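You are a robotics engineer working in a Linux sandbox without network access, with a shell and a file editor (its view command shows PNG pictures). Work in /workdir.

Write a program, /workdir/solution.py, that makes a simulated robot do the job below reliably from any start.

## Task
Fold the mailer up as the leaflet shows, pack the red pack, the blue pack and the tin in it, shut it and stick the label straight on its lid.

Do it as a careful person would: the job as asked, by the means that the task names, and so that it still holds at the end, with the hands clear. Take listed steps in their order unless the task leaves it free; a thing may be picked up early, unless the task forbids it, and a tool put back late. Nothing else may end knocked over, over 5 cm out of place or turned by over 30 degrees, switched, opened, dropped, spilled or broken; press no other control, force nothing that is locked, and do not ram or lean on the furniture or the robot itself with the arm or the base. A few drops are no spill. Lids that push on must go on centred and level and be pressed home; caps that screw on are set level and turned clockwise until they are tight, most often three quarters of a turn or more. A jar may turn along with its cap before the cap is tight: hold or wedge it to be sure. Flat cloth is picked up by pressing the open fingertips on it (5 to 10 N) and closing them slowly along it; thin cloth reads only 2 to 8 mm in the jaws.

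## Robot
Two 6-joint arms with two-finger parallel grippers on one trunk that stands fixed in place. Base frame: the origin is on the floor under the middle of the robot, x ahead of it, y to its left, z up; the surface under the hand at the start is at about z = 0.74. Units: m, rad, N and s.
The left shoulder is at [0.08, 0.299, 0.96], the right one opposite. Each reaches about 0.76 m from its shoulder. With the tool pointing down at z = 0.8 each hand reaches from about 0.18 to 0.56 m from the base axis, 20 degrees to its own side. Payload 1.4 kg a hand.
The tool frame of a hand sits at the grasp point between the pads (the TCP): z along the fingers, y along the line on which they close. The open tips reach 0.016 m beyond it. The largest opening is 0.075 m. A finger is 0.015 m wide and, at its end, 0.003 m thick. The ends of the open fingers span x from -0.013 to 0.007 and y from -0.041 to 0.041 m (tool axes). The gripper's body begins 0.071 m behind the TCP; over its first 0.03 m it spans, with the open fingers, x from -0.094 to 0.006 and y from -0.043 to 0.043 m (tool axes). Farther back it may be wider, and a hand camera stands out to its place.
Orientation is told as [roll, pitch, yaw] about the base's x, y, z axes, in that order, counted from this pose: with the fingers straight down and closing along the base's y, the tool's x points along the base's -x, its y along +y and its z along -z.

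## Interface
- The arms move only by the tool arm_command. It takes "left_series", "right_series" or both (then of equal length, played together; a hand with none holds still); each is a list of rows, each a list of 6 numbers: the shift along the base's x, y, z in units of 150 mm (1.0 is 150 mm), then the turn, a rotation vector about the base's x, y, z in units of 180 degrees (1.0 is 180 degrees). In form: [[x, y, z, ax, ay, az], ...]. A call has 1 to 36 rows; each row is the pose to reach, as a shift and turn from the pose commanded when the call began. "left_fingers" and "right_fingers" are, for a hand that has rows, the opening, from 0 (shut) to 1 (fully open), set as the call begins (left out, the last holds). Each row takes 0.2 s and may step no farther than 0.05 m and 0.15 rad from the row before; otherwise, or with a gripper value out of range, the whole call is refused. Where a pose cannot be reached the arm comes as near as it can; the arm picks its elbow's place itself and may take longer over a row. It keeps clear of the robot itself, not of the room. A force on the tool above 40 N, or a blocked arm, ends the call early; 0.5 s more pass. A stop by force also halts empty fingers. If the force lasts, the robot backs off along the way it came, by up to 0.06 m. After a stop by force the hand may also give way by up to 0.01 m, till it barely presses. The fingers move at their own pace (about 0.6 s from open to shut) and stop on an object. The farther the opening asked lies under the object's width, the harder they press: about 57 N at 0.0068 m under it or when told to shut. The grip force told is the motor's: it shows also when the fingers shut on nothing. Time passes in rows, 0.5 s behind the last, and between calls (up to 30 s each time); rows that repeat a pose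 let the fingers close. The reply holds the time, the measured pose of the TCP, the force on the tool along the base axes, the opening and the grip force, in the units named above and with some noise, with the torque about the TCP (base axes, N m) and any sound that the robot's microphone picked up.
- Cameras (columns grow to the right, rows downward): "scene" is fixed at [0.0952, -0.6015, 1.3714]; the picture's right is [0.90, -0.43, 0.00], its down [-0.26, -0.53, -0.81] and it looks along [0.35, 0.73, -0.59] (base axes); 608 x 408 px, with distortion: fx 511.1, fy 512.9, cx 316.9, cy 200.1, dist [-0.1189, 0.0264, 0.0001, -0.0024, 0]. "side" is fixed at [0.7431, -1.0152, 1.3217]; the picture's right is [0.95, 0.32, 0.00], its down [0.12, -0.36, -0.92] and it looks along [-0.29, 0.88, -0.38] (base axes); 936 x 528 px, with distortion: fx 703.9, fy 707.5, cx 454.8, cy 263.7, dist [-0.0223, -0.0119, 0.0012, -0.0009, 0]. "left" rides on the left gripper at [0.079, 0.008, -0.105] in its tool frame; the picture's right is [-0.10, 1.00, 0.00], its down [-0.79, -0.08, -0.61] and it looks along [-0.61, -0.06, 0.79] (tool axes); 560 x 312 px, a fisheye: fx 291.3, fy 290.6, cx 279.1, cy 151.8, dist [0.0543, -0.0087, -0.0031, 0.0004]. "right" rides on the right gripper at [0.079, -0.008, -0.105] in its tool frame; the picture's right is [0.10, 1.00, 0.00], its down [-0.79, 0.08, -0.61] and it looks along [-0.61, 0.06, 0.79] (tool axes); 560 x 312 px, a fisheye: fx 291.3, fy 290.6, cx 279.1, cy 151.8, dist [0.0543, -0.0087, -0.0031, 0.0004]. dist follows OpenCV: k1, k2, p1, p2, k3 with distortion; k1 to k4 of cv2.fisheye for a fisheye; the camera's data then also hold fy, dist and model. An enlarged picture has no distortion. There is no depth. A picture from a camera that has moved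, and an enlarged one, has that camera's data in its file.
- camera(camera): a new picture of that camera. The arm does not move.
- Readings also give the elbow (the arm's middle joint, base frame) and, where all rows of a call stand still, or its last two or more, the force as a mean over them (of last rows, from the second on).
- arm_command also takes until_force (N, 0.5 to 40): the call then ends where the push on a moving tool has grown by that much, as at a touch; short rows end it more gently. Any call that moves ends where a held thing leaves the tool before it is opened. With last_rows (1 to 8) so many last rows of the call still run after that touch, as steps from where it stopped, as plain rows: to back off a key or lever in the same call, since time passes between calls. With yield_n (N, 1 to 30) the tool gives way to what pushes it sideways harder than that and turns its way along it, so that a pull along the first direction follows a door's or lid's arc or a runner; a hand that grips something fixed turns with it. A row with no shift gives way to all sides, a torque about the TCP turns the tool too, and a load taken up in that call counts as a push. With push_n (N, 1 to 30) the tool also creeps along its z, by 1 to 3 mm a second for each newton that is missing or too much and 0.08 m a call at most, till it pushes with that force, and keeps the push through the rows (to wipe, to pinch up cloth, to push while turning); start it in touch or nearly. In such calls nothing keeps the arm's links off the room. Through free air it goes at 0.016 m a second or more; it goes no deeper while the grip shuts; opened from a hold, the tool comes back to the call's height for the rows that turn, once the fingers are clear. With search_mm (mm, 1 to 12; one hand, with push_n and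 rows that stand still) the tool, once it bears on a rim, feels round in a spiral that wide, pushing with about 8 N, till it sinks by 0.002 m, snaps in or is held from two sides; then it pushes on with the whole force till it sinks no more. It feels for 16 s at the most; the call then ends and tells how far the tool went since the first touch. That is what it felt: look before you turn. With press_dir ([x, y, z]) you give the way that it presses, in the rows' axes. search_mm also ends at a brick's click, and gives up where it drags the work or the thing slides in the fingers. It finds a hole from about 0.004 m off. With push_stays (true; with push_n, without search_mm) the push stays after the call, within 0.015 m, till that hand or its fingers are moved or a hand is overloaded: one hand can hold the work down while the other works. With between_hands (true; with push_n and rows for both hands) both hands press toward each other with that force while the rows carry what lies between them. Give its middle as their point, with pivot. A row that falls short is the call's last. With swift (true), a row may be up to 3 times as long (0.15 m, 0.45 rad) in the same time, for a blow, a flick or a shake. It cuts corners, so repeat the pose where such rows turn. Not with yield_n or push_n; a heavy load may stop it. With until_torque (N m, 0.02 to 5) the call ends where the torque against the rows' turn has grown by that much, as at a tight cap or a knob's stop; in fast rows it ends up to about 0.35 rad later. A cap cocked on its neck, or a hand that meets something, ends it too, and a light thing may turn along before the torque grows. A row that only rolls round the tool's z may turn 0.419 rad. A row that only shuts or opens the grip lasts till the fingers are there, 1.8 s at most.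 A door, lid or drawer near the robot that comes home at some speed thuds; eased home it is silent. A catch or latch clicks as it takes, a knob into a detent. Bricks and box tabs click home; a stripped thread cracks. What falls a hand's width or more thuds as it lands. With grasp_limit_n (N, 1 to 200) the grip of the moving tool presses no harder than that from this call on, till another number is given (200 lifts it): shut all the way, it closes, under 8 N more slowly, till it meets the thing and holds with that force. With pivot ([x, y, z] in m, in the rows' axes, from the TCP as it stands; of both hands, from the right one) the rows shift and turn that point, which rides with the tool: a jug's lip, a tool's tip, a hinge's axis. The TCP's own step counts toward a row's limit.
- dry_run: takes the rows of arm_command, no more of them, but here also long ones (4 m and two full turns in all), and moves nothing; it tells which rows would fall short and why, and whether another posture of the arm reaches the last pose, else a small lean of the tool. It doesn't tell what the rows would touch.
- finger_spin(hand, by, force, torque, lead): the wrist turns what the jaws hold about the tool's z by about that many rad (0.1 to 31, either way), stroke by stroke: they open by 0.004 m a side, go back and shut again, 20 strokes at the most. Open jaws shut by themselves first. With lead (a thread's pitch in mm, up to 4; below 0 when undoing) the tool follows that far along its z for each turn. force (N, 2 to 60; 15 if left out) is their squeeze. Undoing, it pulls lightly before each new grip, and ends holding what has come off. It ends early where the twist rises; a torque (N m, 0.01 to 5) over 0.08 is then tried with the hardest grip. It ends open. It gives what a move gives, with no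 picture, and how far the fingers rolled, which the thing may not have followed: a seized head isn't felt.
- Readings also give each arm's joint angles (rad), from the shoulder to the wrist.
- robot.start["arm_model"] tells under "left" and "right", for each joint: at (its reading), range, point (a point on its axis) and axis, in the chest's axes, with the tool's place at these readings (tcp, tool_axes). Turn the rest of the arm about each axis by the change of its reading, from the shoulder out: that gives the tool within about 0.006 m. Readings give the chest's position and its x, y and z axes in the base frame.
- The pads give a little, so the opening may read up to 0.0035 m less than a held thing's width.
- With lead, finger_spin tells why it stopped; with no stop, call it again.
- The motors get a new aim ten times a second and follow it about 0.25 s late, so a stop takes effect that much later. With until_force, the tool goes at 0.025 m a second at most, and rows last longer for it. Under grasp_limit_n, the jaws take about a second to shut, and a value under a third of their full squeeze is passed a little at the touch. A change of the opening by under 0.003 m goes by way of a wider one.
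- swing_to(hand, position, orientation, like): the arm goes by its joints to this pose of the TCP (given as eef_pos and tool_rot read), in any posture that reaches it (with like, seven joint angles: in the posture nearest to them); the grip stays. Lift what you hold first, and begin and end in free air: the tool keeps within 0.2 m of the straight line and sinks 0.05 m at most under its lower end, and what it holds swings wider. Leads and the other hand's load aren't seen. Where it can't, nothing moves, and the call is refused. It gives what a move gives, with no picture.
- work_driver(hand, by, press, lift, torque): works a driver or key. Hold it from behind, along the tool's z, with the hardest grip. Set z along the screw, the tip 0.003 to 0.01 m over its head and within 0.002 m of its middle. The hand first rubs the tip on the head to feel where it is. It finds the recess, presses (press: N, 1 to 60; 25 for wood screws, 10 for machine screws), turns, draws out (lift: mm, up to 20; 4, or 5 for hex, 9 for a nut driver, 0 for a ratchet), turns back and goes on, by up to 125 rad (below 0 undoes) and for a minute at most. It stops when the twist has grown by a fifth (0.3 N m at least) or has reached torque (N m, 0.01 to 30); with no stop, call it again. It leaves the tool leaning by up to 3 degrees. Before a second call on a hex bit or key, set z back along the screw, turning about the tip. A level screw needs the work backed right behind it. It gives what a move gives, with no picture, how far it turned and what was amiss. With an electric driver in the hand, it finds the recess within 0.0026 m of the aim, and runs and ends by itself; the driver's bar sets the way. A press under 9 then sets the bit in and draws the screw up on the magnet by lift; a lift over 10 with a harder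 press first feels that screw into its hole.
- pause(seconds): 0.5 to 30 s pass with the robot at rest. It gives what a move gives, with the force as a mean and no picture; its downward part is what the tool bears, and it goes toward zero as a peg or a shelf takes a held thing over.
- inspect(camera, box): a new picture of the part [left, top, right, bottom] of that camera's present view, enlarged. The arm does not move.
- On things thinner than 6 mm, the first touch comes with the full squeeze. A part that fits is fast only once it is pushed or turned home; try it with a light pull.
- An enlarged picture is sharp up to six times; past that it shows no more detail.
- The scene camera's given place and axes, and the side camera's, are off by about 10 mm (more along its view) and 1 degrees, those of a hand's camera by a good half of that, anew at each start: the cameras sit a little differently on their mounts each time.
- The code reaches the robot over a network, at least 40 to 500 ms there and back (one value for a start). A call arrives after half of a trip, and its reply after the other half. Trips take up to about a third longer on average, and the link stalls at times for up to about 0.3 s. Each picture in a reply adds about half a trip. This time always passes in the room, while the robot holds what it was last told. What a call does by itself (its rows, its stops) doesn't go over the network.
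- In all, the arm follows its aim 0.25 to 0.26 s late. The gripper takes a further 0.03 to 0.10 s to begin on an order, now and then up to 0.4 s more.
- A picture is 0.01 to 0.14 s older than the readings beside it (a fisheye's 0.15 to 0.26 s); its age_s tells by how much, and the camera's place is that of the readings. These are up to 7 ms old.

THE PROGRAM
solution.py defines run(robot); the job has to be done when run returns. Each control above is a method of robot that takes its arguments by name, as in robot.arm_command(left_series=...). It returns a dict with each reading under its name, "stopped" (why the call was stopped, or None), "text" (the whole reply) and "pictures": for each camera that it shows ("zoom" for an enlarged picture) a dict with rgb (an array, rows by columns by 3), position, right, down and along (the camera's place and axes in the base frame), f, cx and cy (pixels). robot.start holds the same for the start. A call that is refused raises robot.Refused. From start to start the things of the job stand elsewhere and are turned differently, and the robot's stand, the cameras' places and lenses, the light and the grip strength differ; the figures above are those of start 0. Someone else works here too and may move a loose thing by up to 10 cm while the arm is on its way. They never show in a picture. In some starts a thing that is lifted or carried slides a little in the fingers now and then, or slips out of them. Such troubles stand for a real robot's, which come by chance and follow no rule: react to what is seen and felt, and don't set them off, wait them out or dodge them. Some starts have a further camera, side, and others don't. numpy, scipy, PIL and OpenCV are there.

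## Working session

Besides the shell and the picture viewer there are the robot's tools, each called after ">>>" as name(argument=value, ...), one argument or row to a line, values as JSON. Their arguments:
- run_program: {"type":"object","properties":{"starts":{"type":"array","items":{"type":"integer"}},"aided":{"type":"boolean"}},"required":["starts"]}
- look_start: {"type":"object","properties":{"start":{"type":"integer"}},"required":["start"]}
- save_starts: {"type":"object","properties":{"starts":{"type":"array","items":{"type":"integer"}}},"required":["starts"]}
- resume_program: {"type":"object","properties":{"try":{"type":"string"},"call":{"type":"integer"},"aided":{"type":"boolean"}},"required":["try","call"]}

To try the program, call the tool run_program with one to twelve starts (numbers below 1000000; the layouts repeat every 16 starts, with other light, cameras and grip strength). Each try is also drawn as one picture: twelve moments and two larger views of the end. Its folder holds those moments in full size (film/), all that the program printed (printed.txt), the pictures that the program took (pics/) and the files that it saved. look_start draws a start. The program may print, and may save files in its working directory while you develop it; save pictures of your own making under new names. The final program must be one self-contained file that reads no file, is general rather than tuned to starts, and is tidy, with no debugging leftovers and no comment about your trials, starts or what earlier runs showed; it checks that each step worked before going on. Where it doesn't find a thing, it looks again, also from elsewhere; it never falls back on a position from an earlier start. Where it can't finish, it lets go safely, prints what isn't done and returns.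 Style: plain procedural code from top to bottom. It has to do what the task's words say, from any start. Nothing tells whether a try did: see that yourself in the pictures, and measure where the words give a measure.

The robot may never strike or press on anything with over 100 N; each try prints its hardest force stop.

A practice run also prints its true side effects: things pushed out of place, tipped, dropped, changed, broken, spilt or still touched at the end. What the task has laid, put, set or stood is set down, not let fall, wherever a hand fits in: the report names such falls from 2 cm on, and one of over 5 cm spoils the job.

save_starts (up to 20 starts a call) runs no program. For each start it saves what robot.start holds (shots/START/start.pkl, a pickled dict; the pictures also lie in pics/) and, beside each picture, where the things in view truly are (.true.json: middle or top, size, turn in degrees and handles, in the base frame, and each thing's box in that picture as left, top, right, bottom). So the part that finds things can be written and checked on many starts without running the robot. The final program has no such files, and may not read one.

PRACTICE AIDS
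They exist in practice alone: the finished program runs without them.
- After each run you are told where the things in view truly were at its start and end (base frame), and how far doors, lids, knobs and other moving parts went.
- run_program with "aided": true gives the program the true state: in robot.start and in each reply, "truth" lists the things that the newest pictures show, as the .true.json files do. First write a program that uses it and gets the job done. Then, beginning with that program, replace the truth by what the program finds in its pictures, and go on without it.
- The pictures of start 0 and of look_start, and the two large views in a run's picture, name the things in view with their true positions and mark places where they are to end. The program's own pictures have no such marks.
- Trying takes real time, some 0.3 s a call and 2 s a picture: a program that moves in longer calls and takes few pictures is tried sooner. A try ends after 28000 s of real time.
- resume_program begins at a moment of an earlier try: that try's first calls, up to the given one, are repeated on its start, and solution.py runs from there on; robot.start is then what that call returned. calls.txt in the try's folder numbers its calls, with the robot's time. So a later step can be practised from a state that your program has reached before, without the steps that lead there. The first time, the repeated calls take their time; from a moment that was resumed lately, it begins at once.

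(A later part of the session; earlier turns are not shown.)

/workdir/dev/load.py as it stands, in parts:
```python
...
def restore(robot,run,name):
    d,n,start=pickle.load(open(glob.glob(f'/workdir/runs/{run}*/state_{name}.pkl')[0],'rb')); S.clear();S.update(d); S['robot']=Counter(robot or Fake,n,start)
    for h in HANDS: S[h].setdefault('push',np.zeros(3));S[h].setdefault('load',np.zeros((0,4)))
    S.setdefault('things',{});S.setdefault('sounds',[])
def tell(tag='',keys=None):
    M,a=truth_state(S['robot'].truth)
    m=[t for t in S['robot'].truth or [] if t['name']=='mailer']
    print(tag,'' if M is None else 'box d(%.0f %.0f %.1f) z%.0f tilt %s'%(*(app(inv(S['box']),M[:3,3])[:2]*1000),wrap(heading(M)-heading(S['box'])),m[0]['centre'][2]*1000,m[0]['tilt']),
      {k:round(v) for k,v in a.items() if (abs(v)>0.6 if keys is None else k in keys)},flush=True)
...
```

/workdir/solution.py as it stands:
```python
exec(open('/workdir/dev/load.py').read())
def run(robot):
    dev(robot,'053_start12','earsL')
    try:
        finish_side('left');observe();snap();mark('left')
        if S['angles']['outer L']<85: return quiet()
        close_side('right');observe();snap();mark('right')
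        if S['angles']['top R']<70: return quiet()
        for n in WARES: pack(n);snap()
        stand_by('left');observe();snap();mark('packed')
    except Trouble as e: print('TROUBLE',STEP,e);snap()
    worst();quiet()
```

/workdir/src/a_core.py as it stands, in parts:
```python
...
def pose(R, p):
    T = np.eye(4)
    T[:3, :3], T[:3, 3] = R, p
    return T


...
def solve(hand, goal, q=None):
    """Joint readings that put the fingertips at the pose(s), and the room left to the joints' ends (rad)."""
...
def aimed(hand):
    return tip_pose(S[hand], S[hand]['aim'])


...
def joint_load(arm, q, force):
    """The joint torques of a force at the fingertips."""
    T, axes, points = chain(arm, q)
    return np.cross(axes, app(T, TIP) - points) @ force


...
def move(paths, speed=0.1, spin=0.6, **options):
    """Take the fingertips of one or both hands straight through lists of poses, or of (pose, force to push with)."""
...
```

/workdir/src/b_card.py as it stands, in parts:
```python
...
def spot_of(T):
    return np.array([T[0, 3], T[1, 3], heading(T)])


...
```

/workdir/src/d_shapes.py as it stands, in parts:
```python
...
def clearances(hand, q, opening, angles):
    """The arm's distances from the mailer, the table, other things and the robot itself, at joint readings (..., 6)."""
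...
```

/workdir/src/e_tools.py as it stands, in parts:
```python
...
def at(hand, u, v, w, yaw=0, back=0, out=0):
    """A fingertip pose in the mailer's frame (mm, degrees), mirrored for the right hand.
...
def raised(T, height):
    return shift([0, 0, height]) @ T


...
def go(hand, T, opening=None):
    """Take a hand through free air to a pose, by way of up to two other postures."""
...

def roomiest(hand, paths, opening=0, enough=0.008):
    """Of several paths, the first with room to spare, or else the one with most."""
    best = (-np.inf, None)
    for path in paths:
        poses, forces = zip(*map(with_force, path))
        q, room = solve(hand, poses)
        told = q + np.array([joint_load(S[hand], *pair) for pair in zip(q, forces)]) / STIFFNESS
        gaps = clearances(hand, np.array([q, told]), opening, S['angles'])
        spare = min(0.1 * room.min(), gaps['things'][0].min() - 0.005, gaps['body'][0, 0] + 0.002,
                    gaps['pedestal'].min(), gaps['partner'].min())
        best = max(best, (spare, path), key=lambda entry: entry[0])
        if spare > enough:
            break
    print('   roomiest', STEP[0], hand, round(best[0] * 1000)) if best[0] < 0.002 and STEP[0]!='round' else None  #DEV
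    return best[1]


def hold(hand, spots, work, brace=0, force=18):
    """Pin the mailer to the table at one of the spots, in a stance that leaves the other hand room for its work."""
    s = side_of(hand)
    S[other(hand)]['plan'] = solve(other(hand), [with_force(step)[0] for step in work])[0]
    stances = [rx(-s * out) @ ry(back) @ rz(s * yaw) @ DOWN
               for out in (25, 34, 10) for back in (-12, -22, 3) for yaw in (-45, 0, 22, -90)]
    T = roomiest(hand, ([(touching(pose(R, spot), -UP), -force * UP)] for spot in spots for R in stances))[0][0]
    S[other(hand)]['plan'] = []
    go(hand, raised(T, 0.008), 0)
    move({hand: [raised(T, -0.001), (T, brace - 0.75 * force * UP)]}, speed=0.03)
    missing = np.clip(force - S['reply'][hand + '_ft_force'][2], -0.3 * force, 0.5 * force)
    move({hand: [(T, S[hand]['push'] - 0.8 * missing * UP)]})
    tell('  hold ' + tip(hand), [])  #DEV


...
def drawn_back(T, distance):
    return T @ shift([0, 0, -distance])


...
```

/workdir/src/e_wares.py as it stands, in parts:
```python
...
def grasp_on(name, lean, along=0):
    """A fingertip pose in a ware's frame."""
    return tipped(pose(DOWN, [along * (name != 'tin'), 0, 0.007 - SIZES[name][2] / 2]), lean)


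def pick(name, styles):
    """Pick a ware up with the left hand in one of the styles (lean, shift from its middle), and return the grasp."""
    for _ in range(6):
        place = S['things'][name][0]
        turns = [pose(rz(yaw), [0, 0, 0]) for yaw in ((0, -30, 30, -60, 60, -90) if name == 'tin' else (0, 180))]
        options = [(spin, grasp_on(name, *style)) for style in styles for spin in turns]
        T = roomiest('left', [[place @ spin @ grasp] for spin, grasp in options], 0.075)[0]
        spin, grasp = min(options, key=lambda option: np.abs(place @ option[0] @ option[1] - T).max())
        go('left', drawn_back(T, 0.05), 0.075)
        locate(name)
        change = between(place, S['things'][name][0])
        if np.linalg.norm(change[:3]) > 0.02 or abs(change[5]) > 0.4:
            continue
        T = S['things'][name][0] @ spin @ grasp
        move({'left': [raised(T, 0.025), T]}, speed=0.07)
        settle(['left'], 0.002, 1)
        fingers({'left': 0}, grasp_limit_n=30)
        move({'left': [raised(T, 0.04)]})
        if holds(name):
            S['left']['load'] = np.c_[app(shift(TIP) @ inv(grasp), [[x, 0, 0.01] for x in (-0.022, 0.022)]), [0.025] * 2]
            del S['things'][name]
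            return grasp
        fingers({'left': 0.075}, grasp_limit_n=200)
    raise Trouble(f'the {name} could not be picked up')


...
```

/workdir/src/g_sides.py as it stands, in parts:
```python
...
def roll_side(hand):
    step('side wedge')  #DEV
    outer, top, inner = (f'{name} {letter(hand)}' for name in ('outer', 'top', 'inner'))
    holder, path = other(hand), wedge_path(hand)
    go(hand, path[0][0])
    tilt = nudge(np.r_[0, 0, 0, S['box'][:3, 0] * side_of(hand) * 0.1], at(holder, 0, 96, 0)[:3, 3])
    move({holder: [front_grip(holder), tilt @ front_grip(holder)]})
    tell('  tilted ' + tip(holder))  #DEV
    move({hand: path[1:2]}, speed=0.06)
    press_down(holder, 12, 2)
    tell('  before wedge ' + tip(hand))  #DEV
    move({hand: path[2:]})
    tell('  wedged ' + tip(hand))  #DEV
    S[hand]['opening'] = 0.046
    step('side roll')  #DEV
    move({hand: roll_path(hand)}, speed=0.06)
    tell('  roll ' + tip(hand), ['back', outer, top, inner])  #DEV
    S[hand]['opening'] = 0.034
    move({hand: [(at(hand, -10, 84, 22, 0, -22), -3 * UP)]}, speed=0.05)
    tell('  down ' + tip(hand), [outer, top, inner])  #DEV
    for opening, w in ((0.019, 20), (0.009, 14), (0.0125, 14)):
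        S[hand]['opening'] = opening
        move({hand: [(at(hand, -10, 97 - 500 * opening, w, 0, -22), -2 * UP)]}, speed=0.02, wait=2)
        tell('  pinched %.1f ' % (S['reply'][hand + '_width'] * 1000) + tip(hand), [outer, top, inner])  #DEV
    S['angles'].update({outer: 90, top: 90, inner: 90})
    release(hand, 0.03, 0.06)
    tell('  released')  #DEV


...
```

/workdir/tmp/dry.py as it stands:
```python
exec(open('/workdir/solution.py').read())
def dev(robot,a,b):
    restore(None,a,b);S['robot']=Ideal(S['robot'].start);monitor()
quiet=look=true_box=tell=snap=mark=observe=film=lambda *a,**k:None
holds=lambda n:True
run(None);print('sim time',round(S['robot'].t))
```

```bash
cd /workdir; cat > tmp/p1.py <<'E'
exec(open('/workdir/dev/load.py').read())
restore(None,'056_start12','right')
for n in WARES:
  P=S['things'][n][0];print(n,spot_of(P))
  for yaw in ((0,-30,30,-90) if n=='tin' else (0,180)):
    for l in(35,42,25,10):
      T=P@pose(rz(yaw),[0,0,0])@grasp_on(n,l);q,r=solve('left',T);print('  ',yaw,l,np.degrees(q).round(),r.round(2),{k:round(v*1000) for k,v in clearances('left',q,.075,S['angles']).items()})
E
python3 tmp/p1.py
```

```text
tin [0.56 0.31 0.  ]
   0 35 [ -2.  45. 100.   2.  87.  -4.] 1.27 {'mailer': 33, 'body': 33, 'table': 4, 'things': 12, 'pedestal': 222, 'partner': 204}
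   0 42 [ -3.  43. 109. -12.  87.  -4.] 1.15 {'mailer': 20, 'body': 20, 'table': 4, 'things': 6, 'pedestal': 207, 'partner': 205}
   0 25 [-2. 50. 85. 21. 87. -4.] 1.04 {'mailer': 38, 'body': 38, 'table': 5, 'things': 12, 'pedestal': 235, 'partner': 203}
   0 10 [-2. 65. 54. 53. 88. -4.] 0.49 {'mailer': 31, 'body': 31, 'table': 6, 'things': 12, 'pedestal': 262, 'partner': 203}
   -30 35 [ -7.  47.  95.  10.  68. -34.] 1.16 {'mailer': 37, 'body': 37, 'table': 4, 'things': 3, 'pedestal': 241, 'partner': 226}
   -30 42 [ -8.  45. 103.  -2.  64. -33.] 1.08 {'mailer': 37, 'body': 37, 'table': 4, 'things': 3, 'pedestal': 223, 'partner': 234}
   -30 25 [ -5.  52.  82.  27.  74. -34.] 0.97 {'mailer': 42, 'body': 42, 'table': 5, 'things': 3, 'pedestal': 252, 'partner': 215}
   -30 10 [ -2.  65.  54.  55.  83. -33.] 0.49 {'mailer': 55, 'body': 55, 'table': 6, 'things': 3, 'pedestal': 275, 'partner': 200}
   30 35 [  2.  47.  96.   9. 106.  25.] 1.22 {'mailer': -5, 'body': -5, 'table': 4, 'things': 3, 'pedestal': 241, 'partner': 181}
   30 42 [  3.  45. 104.  -3. 110.  24.] 1.18 {'mailer': -12, 'body': -12, 'table': 4, 'things': 3, 'pedestal': 222, 'partner': 174}
   30 25 [ -0.  52.  82.  27. 100.  25.] 0.98 {'mailer': -12, 'body': -12, 'table': 5, 'things': 3, 'pedestal': 252, 'partner': 191}
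   30 10 [-3. 65. 54. 55. 93. 24.] 0.49 {'mailer': -12, 'body': -12, 'table': 6, 'things': 3, 'pedestal': 276, 'partner': 207}
   -90 35 [ -10.   71.   45.   73.   53. -104.] 0.25 {'mailer': 50, 'body': 50, 'table': 4, 'things': 12, 'pedestal': 280, 'partner': 241}
   -90 42 [ -12.   75.   38.   79.   47. -108.] 0.16 {'mailer': 57, 'body': 57, 'table': 4, 'things': 12, 'pedestal': 275, 'partner': 252}
   -90 25 [ -6.  67.  51.  67.  63. -99.] 0.33 {'mailer': 39, 'body': 39, 'table': 5, 'things': 12, 'pedestal': 284, 'partner': 225}
   -90 10 [ -1.  65.  54.  63.  78. -93.] 0.43 {'mailer': 35, 'body': 35, 'table': 6, 'things': 12, 'pedestal': 285, 'partner': 196}
red pack [   0.35    0.41 -101.  ]
   0 35 [ -31.   43.  101.   63.   62. -139.] -0.54 {'mailer': 123, 'body': 123, 'table': 4, 'things': -80, 'pedestal': 119, 'partner': 299}
   0 42 [ -33.   49.   94.   71.   59. -139.] -0.72 {'mailer': 135, 'body': 135, 'table': 1, 'things': -88, 'pedestal': 124, 'partner': 302}
   0 25 [ -27.   37.  110.   51.   68. -133.] -0.26 {'mailer': 109, 'body': 109, 'table': 5, 'things': -67, 'pedestal': 114, 'partner': 292}
   0 10 [ -20.   30.  121.   37.   79. -123.] -0.09 {'mailer': 90, 'body': 90, 'table': 6, 'things': -41, 'pedestal': 109, 'partner': 283}
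   180 35 [-10.  26. 134.   9. 121.  63.] 0.72 {'mailer': 15, 'body': 15, 'table': 4, 'things': 16, 'pedestal': 113, 'partner': 234}
   180 42 [ -6.  27. 136.   6. 128.  65.] 0.68 {'mailer': 10, 'body': 10, 'table': 4, 'things': 16, 'pedestal': 111, 'partner': 216}
   180 25 [-16.  26. 130.  15. 111.  59.] 0.79 {'mailer': 33, 'body': 33, 'table': 5, 'things': 16, 'pedestal': 116, 'partner': 262}
   180 10 [-24.  30. 121.  26.  96.  53.] 0.94 {'mailer': 59, 'body': 59, 'table': 6, 'things': -6, 'pedestal': 120, 'partner': 279}
blue pack [ 0.44  0.31 23.  ]
   0 35 [  2.  29. 131. -10. 103.  19.] 0.76 {'mailer': -7, 'body': -7, 'table': 4, 'things': 16, 'pedestal': 115, 'partner': 179}
   0 42 [  4.  29. 138. -23. 106.  18.] 0.64 {'mailer': -10, 'body': -10, 'table': 4, 'things': 16, 'pedestal': 109, 'partner': 174}
   0 25 [ -0.  32. 121.   7.  98.  18.] 0.95 {'mailer': -7, 'body': -7, 'table': 5, 'things': 16, 'pedestal': 127, 'partner': 191}
   0 10 [ -3.  40. 102.  31.  91.  17.] 1.0 {'mailer': -7, 'body': -7, 'table': 6, 'things': 16, 'pedestal': 152, 'partner': 208}
   180 35 [  -5.   62.   65.   90.   77. -139.] -1.53 {'mailer': -9, 'body': -9, 'table': 0, 'things': -10, 'pedestal': 210, 'partner': 218}
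   180 42 [  -6.   72.   49.  103.   76. -139.] -1.61 {'mailer': 0, 'body': 0, 'table': -1, 'things': -12, 'pedestal': 224, 'partner': 225}
   180 25 [  -4.   52.   82.   73.   79. -139.] -1.44 {'mailer': -13, 'body': -13, 'table': 1, 'things': -8, 'pedestal': 191, 'partner': 212}
   180 10 [  -1.   40.  103.   49.   84. -139.] -1.3 {'mailer': -5, 'body': -5, 'table': 4, 'things': -4, 'pedestal': 167, 'partner': 198}
```

```bash
cd /workdir; python3 - <<'E'
s=open('src/e_tools.py').read()
a=s.index('def roomiest');b=s.index('def hold(')
s=s[:a]+'''def spare_room(hand, path, opening=0):
    """The least room that an arm has on a path; from the mailer it has to be clear only in the first pose."""
    poses, forces = zip(*map(with_force, path))
    q, room = solve(hand, poses)
    told = q + np.array([joint_load(S[hand], *pair) for pair in zip(q, forces)]) / STIFFNESS
    gaps = clearances(hand, np.array([q, told]), opening, S['angles'])
    return min(0.1 * room.min(), gaps['things'][0].min() - 0.003, gaps['body'][0, 0] + 0.002,
               gaps['pedestal'].min(), gaps['partner'].min())


def roomiest(hand, options, path_of=list, opening=0):
    """The first option whose path has room to spare, or else the one with most."""
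    best = (-np.inf, None)
    for option in options:
        best = max(best, (round(spare_room(hand, path_of(option), opening), 3), option), key=lambda entry: entry[0])
        if best[0] >= 0.008:
            break
    print('   roomiest', STEP[0], hand, round(best[0] * 1000)) if best[0] < 0.002 and STEP[0]!='round' else None  #DEV
    return best[1]


'''+s[b:]
open('src/e_tools.py','w').write(s)
s=open('src/e_wares.py').read()
a=s.index("        options = [(spin");b=s.index("        go('left', drawn_back(T, 0.05)")
s=s[:a]+'''        spin, grasp = roomiest('left', [(spin, grasp_on(name, *style)) for style in styles for spin in turns],
                               lambda option: [raised(place @ option[0] @ option[1], z) for z in (0, 0.05)], 0.075)
        T = place @ spin @ grasp
'''+s[b:]
open('src/e_wares.py','w').write(s)
s=open('src/g_sides.py').read()
a=s.index("    for opening, w in");b=s.index("    S['angles'].update({outer: 90")
s=s[:a]+'''    move({hand: [(at(hand, -10, 86, 19, 0, -22), 0.5 * UP)]})
    S['sounds'] = []
    for opening in (0.0102, 0.0096, 0.009, 0.0099, 0.008):
        S[hand]['opening'] = opening
        move({hand: [at(hand, -10, 92.3, 24, 0, -22)] * 3 + [(at(hand, -10, 92.3, 14, 0, -22), -3 * UP)]}, speed=0.03)
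        tell('  pinched %.1f ' % (S['reply'][hand + '_width'] * 1000) + tip(hand), [outer, top, inner])  #DEV
        S[hand]['opening'] = 0.014
        move({hand: [aimed(hand)] * 2 + [at(hand, -10, 91, 26, 0, -22)]}, speed=0.05)
        tell('  opened', [outer, top, inner])  #DEV
        if 'click' in ' '.join(S['sounds']):
            break
'''+s[b:]
open('src/g_sides.py','w').write(s)
E
time python3 tmp/dry.py
```

```text
   plan side hold right 17 [0.38 0.03 0.39] [0.38 0.12 0.  ]
   go left 4 -1
   roomiest pack left -7
  tight: pack l/partner=-27
sim time 198
real	0m8.211s
user	0m8.145s
sys	0m0.248s
```

```bash
cd /workdir; sed -i "s/        for n in WARES: pack(n);snap()/        go('right',tip_pose(S['right'],parked('right')));take_front('left',np.array([.39,.02,0]));release('left',.03,.05);stand_by('left');observe()\n        for n in WARES: pack(n);snap()/" solution.py; python3 tmp/dry.py
```

```text
   plan side hold right 17 [0.38 0.03 0.39] [0.38 0.12 0.  ]
  tight: 
sim time 216
```

>>> resume_program(
  try="053_start12",
  call=142,
  aided=true,
)

```text
start 12: the program ran to its end; ended at 600 s after 133 calls; force stops 0; side effects: none; picture: runs/057_start12/film.png
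truly, at the start (base frame, m): mailer middle [0.352, 0.043, 0.741], turned -74.0 degrees; red pack middle [0.355, 0.411, 0.751], turned -101.0 degrees; mailer inside top [0.356, 0.044, 0.743], turned -74.0 degrees; blue pack middle [0.44, 0.308, 0.751], turned 23.0 degrees; tin middle [0.558, 0.309, 0.75], turned 139.0 degrees; label middle [0.511, -0.24, 0.815], turned -55.0 degrees; mailer right front ear middle [0.304, -0.093, 0.741], turned to -0.0 degrees (shut 90.0, open 0.0); mailer front wall middle [0.27, 0.02, 0.741], turned to 0.0 degrees (shut 90.0, open 0.0); mailer right outer wall middle [0.387, -0.077, 0.741], turned to -0.0 degrees (shut 90.0, open 0.0); mailer right wall top middle [0.396, -0.108, 0.741], turned to 0.0 degrees (shut 90.0, open 0.0); mailer right inner wall middle [0.404, -0.139, 0.741], turned to 0.0 degrees (shut 90.0, open 0.0); mailer left inner wall middle [0.3, 0.225, 0.741], turned to 0.0 degrees (shut 90.0, open 0.0); mailer left wall top middle [0.309, 0.194, 0.741], turned to 0.0 degrees (shut 90.0, open 0.0); mailer left front ear middle [0.239, 0.133, 0.741], turned to -0.0 degrees (shut 90.0, open 0.0); mailer left outer wall middle [0.318, 0.163, 0.741], turned to -0.0 degrees (shut 90.0, open 0.0); mailer right back ear middle [0.465, -0.046, 0.741], turned to 0.0 degrees (shut 90.0, open 0.0)
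truly, at the end (base frame, m): mailer middle [0.39, 0.019, 0.741], turned -91.0 degrees; red pack middle [0.395, -0.024, 0.754], turned 176.0 degrees; mailer inside top [0.394, 0.019, 0.743], turned -91.0 degrees; blue pack middle [0.399, 0.072, 0.754], turned -9.0 degrees; tin middle [0.409, 0.023, 0.753], turned 138.0 degrees; label middle [0.511, -0.24, 0.815], turned -55.0 degrees; mailer left lid wing middle [0.453, 0.124, 0.855], turned to 1.2 degrees (shut 90.0, open 0.0); mailer left wall top middle [0.391, 0.111, 0.8], turned to 81.3 degrees (shut 90.0, open 0.0); mailer left outer wall middle [0.391, 0.115, 0.771], turned to 89.6 degrees (shut 90.0, open 0.0); mailer left inner wall middle [0.391, 0.107, 0.772], turned to 98.0 degrees (shut 90.0, open 0.0); mailer tuck flap middle [0.456, 0.018, 0.934], turned to 0.0 degrees (shut 90.0, open 0.0); mailer left back ear middle [0.424, 0.111, 0.77], turned to 89.5 degrees (shut 90.0, open 0.0); mailer lid middle [0.452, 0.018, 0.854], turned to 0.3 degrees (shut 90.0, open 0.0); red cord tip middle [0.377, -0.414, 0.746], turned -90.0 degrees; mailer front wall middle [0.333, 0.019, 0.77], turned to 90.6 degrees (shut 90.0, open 0.0); red cord tip middle [0.377, -0.456, 0.746], turned -90.0 degrees
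truly, parts that move: mailer right front ear turns from 90 (shut) to 0 (open) degrees: -0 at the start, -2 to 163.7 on the way, 89.5 at the end; mailer front wall turns from 90 (shut) to 0 (open) degrees: 0 at the start, 0 to 91.1 on the way, 90.6 at the end; mailer right outer wall turns from 90 (shut) to 0 (open) degrees: -0 at the start, -0 to 90 on the way, 89.6 at the end; mailer right wall top turns from 90 (shut) to 0 (open) degrees: 0 at the start, 0 to 98.3 on the way, 80.3 at the end; mailer right inner wall turns from 90 (shut) to 0 (open) degrees: 0 at the start, 0 to 109 on the way, 98.9 at the end; mailer left inner wall turns from 90 (shut) to 0 (open) degrees: 0 at the start, 0 to 109.3 on the way, 98 at the end; mailer left wall top turns from 90 (shut) to 0 (open) degrees: 0 at the start, 0 to 98.6 on the way, 81.3 at the end; mailer left front ear turns from 90 (shut) to 0 (open) degrees: -0 at the start, -0 to 90.4 on the way, 89.5 at the end
99, 'back': 87, 'front': 91}
MARK right call 216 t=491.8 real=402
  carried l at [-59.1  43.5  25.3] aim [-56.  44.  27.] F [-3.  1.  2.] box d(-4 4 1.0) z742 tilt 0 {'front': 91, 'back': 87, 'front ear L': 90, 'back ear L': 90, 'outer L': 90, 'top L': 81, 'inner L': 98, 'wing L': 1, 'front ear R': 90}
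observe box d(-4 3 1.0) z741 tilt 0 {'front': 91, 'front ear L': 90, 'back ear L': 90, 'outer L': 90, 'top L': 81, 'inner L': 98, 'wing L': 1, 'back': 87}
  set down 48.7 l at [11.6  3.   5.2] aim [15.  0.  9.] F [-2.  1.  2.] box d(-2 3 0.5) z741 tilt 0 {}
  set down 41.6 l at [  0.  -48.9  11.4] aim [  2. -52.  10.] F [-1.  1.  3.] box d(-2 3 0.6) z741 tilt 0 {}
  set down 41.6 l at [11.6 47.6 26.9] aim [ 2. 52. 10.] F [-4.  4. 12.] box d(3 -5 0.6) z741 tilt 0 {}
observe box d(2 -1 -1.4) z741 tilt 0 {'front': 91, 'front ear L': 90, 'back ear L': 90, 'outer L': 90, 'top L': 81, 'inner L': 98, 'wing L': 1, 'back': 87}
MARK packed call 275 t=598.5 real=555
  tight: back ear r/partner=1
                                                                                                                                                                                                                                                                                                                                                                                                                                                                                                                                                                                                                                                                                                                                                                                                                                                                                                                                                                                                                                                                                                                                                                                                                                                                                                                                                                                                                                                                                                                                                            .
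```

```bash
cd /workdir; sed -i 's#| cut -c1-230#| sed "s/feL:.. beL:.. outer L:90 top L:8. inner L:9.//; s/feR:.. beR:.. outer R:90 top R:8. inner R:9.//; s/{stopped.*left the tool.*/LEFT/" | cut -c1-230#' log; ./log
```

```text
 tilted r at [-55.9 -48.9 33.7] aim [-57 -47 32] F [2 1 1] box d(-3 2 1.0) z753 tilt 5 {front:90 back:85 feL:80 top L:1 inner L:1 feR:-2 beR:-2 outer R:2 top R:2}
 before wedge l at [-8.9 204.5 4.8] aim [-10 200 8] F [0 3 1] box d(-1 -1 0.5) z742 {front:90 back:85 feL:80 outer L:8 top L:5 inner L:4 feR:-2 beR:-2 outer R:1 top R:1}
 wedged l at [-14.3 116.1 93.6] aim [-10 120 93] F [-1 2 -1] box d(-1 -1 0.2) {front:90 feL:88 beL:90 outer L:71 top L:12 inner L:6 wing L:1 feR:-2 outer R:1 top R:1 back:85}
 roll l at [-13.3 79.4 40.4] aim [-10 83 40] F [-1 0 3] box d(-1 -0 0.2) {back:86 outer L:90 top L:97 inner L:21}
 down l at [-9.8 77.9 21.9] aim [-10 84 22] F [-1 1 3] box d(-1 -0 0.2) {outer L:90 top L:98 inner L:48}
 pinched 11.2 l at [-9 89.1 23.5] aim [-10 92 14] F [-2 0 13] box d(-1 -0 0.2) {outer L:90 top L:69 inner L:107}
 opened box d(-1 -0 0.2) z742 {outer L:89 top L:72 inner L:101}
 [call 156] LEFT
 pinched 10.2 l at [-10.7 91.1 15.4] aim [-10 92 14] F [-1 0 6] box d(-1 1 0.2) {outer L:90 top L:69 inner L:109}
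 opened box d(-1 1 0.2) z742 {outer L:90 top L:69 inner L:109}
 pinched 10.2 l at [-10.2 91.4 19.6] aim [-10 92 14] F [-3 1 13] box d(-1 1 0.2) {outer L:90 top L:69 inner L:109}
 opened box d(-1 1 0.2) z742 {outer L:90 top L:69 inner L:109}
 pinched 9.6 l at [-10.1 91.6 13.3] aim [-10 92 14] F [0 -1 2] box d(-1 1 0.2) {outer L:90 top L:77 inner L:103}
 opened box d(-1 1 0.2) z742 {outer L:90 top L:78 inner L:101}
 [call 163] {heard:click click}
 pinched 9.3 l at [-10.2 92.2 23.3] aim [-10 92 14] F [-3 2 14] box d(-1 1 0.2) {outer L:90 top L:80 inner L:100}
 opened box d(-1 1 0.2) z742 {outer L:90 top L:81 inner L:98}
 released box d(-1 2 0.5) z742 {front:90  wing L:1 feR:-2 outer R:1 top R:1 back:85}
observe box d(-1 2 0.6) {feL:90 outer L:90 top L:81 inner L:98 wing L:1 feR:-2 top R:1 back:86 front:90}
MARK left call 173 t=390.4 real=165
 plan side hold right 17 [0.38 0.02 0.39] [0.38 0.12 0 ]
 carried l at [-59.8 46.1 25.2] aim [-56 44 27] F [-0 -0 -2] box d(-7 4 1.0) z743 tilt 1 {front:90 back:85 lid:1  wing L:1 feR:-2}
observe box d(-7 5 1.0) z742 {front:90 back:85 lid:1  wing L:1 feR:-2}
 ear r at [40.4 -68.5 17.9] aim [40 -62 20] F [-1 -2 1] box d(-5 3 0.5) {front:90 back:85 feL:90 outer L:90 top L:81 inner L:98 beR:162 outer R:1 top R:1}
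 ear r at [-42.8 -63.1 16.3] aim [-39 -63 20] F [1 1 2] box d(-5 3 0.5) z742 {front:90  feR:164 beR:93 outer R:1 top R:1 back:85}
MARK earsR call 187 t=435.4 real=264
 tilted l at [-60.9 50.1 28.4] aim [-56 47 32] F [2 0 -1] box d(-8 6 1.4) z751 tilt 5 {front:91 back:90  outer R:1 top R:1}
 before wedge r at [-10.6 -204.5 3.7] aim [-10 -200 8] F [-0 -3 -0] box d(-8 8 1.4) z742 {front:91 back:90  outer R:8 top R:4 inner R:4}
 wedged r at [-12.9 -116.7 94.7] aim [-10 -120 93] F [-3 -3 -0] box d(-8 8 1.4) z742 {front:91 feL:90 outer L:90 top L:81 inner L:98 feR:92 outer R:72 top R:7 inner R:6 wing R:1 back:91}
 roll r at [-13.7 -79.3 39.9] aim [-10 -83 40] F [-3 -3 3] box d(-8 8 1.4) {outer R:89 top R:98 inner R:20 back:89}
 down r at [-11.7 -78.6 20.9] aim [-10 -84 22] F [-2 -1 3] box d(-8 7 1.4) {outer R:89 top R:98 inner R:51}
 [call 199] LEFT
 [call 200] LEFT
 pinched 10.8 r at [-9.6 -91.4 20.2] aim [-10 -92 14] F [-2 -2 7] box d(-7 5 1.2) {outer R:90 top R:70 inner R:108}
 opened box d(-7 5 1.2) z742 {outer R:90 top R:70 inner R:108}
 [call 203] LEFT
 pinched 10.4 r at [-12.4 -92.1 9.4] aim [-10 -92 14] F [-1 -1 4] box d(-7 4 0.8) {outer R:90 top R:70 inner R:109}
 opened box d(-7 3 0.8) z742 {outer R:90 top R:70 inner R:109}
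 [call 206] {heard:click click}
 pinched 9.5 r at [-13.3 -94 15.7] aim [-10 -92 14] F [-3 -1 5] box d(-7 3 0.8) {outer R:90 top R:80 inner R:100}
 opened box d(-7 3 0.8) {outer R:90 top R:80 inner R:99}
 released box d(-7 3 0.8) {front:90 feL:90 outer L:90 top L:81 inner L:98  back:87}
observe box d(-5 3 0.8) {feL:90 outer L:90 top L:81 inner L:98 wing L:1 feR:90 outer R:90 top R:80 inner R:99 back:87 front:91}
MARK right call 216 t=491.8 real=402
 carried l at [-59.1 43.5 25.3] aim [-56 44 27] F [-3 1 2] box d(-4 4 1.0) z742 {front:91 back:87  wing L:1 feR:90}
observe box d(-4 3 1.0) {front:91  wing L:1 back:87}
 set down 48.7 l at [11.6 3 5.2] aim [15 0 9] F [-2 1 2] box d(-2 3 0.5) {}
 set down 41.6 l at [0 -48.9 11.4] aim [2 -52 10] F [-1 1 3] box d(-2 3 0.6) {}
 set down 41.6 l at [11.6 47.6 26.9] aim [2 52 10] F [-4 4 12] box d(3 -5 0.6) {}
observe box d(2 -1 -1.4) {front:91  wing L:1 back:87}
MARK packed call 275 t=598.5 real=555
 tight:ber/partner=1
02:54
```

View /workdir/tmp/film0.jpg

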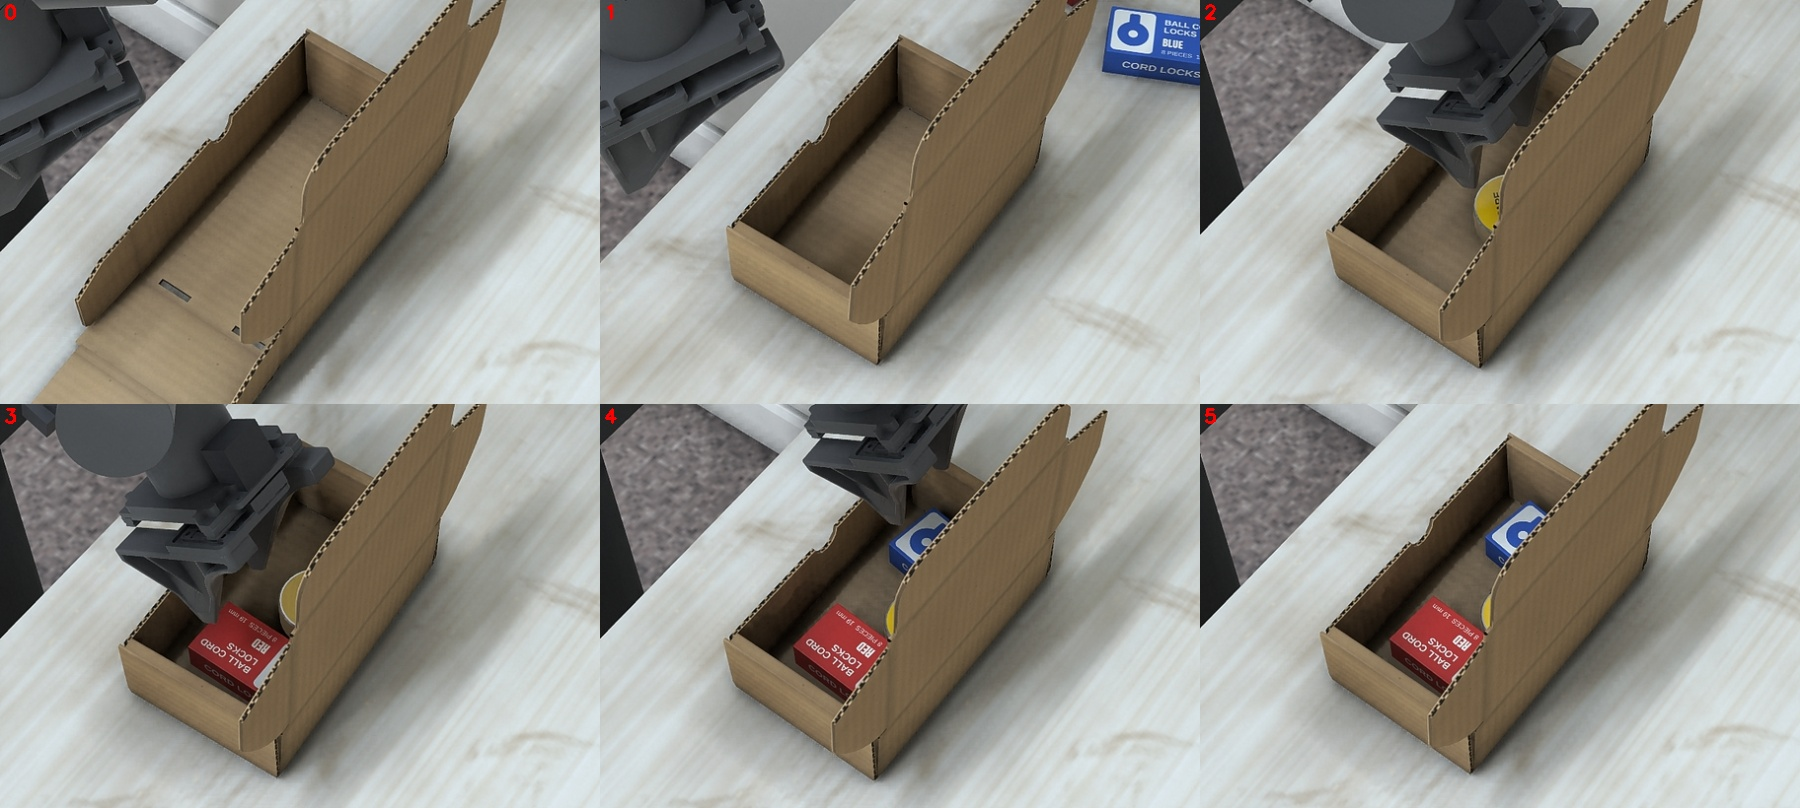

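```bash
cd /workdir; ls; ls src dev tmp bak; wc -l src/*.py dev/*.py; cat solution.py
```

```text
all16
bak
dev
last
log
pics
runs
shots
solution.py
src
start0
tmp
bak:
f_fold_planW.py
f_fold_twogrip.py
src_0045
src_0130
src_0140
src_0200

dev:
__pycache__
base.py
card.py
load.py
opt.py

src:
a_core.py
b_card.py
c_calib.py
d_shapes.py
e_tools.py
e_wares.py
e_xplan.py
f_fold.py
g_sides.py
h_pack.py

tmp:
D12.pkl
a.jpg
a.png
b.png
d2.py
dry.pkl
dry.py
e3.py
ear.py
ear2.py
f1.py
f2.py
f3.py
film0.jpg
film1.jpg
geo.py
k.py
k2.py
o1.py
o1.txt
o2.py
o2.txt
o3.py
ortho.png
ortho.py
p1.py
plans.jpg
plans.py
plans2.py
s.py
scenes0.png
scenes1.png
stiff.pkl
t.py
v.py
w.py
  353 src/a_core.py
  130 src/b_card.py
  128 src/c_calib.py
   66 src/d_shapes.py
  180 src/e_tools.py
   46 src/e_wares.py
   87 src/e_xplan.py
  163 src/f_fold.py
  133 src/g_sides.py
   27 src/h_pack.py
  111 dev/base.py
   83 dev/card.py
  140 dev/load.py
   36 dev/opt.py
 1683 total
exec(open('/workdir/dev/load.py').read())
def run(robot):
    dev(robot,'053_start12','earsL')
    try:
        finish_side('left');observe();snap();mark('left')
        if S['angles']['outer L']<85: return quiet()
        close_side('right');observe();snap();mark('right')
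        if S['angles']['top R']<70: return quiet()
        go('right',tip_pose(S['right'],parked('right')));take_front('left',np.array([.39,.02,0]));release('left',.03,.05);stand_by('left');observe()
        for n in WARES: pack(n);snap()
        stand_by('left');observe();snap();mark('packed')
    except Trouble as e: print('TROUBLE',STEP,e);snap()
    worst();quiet()
```

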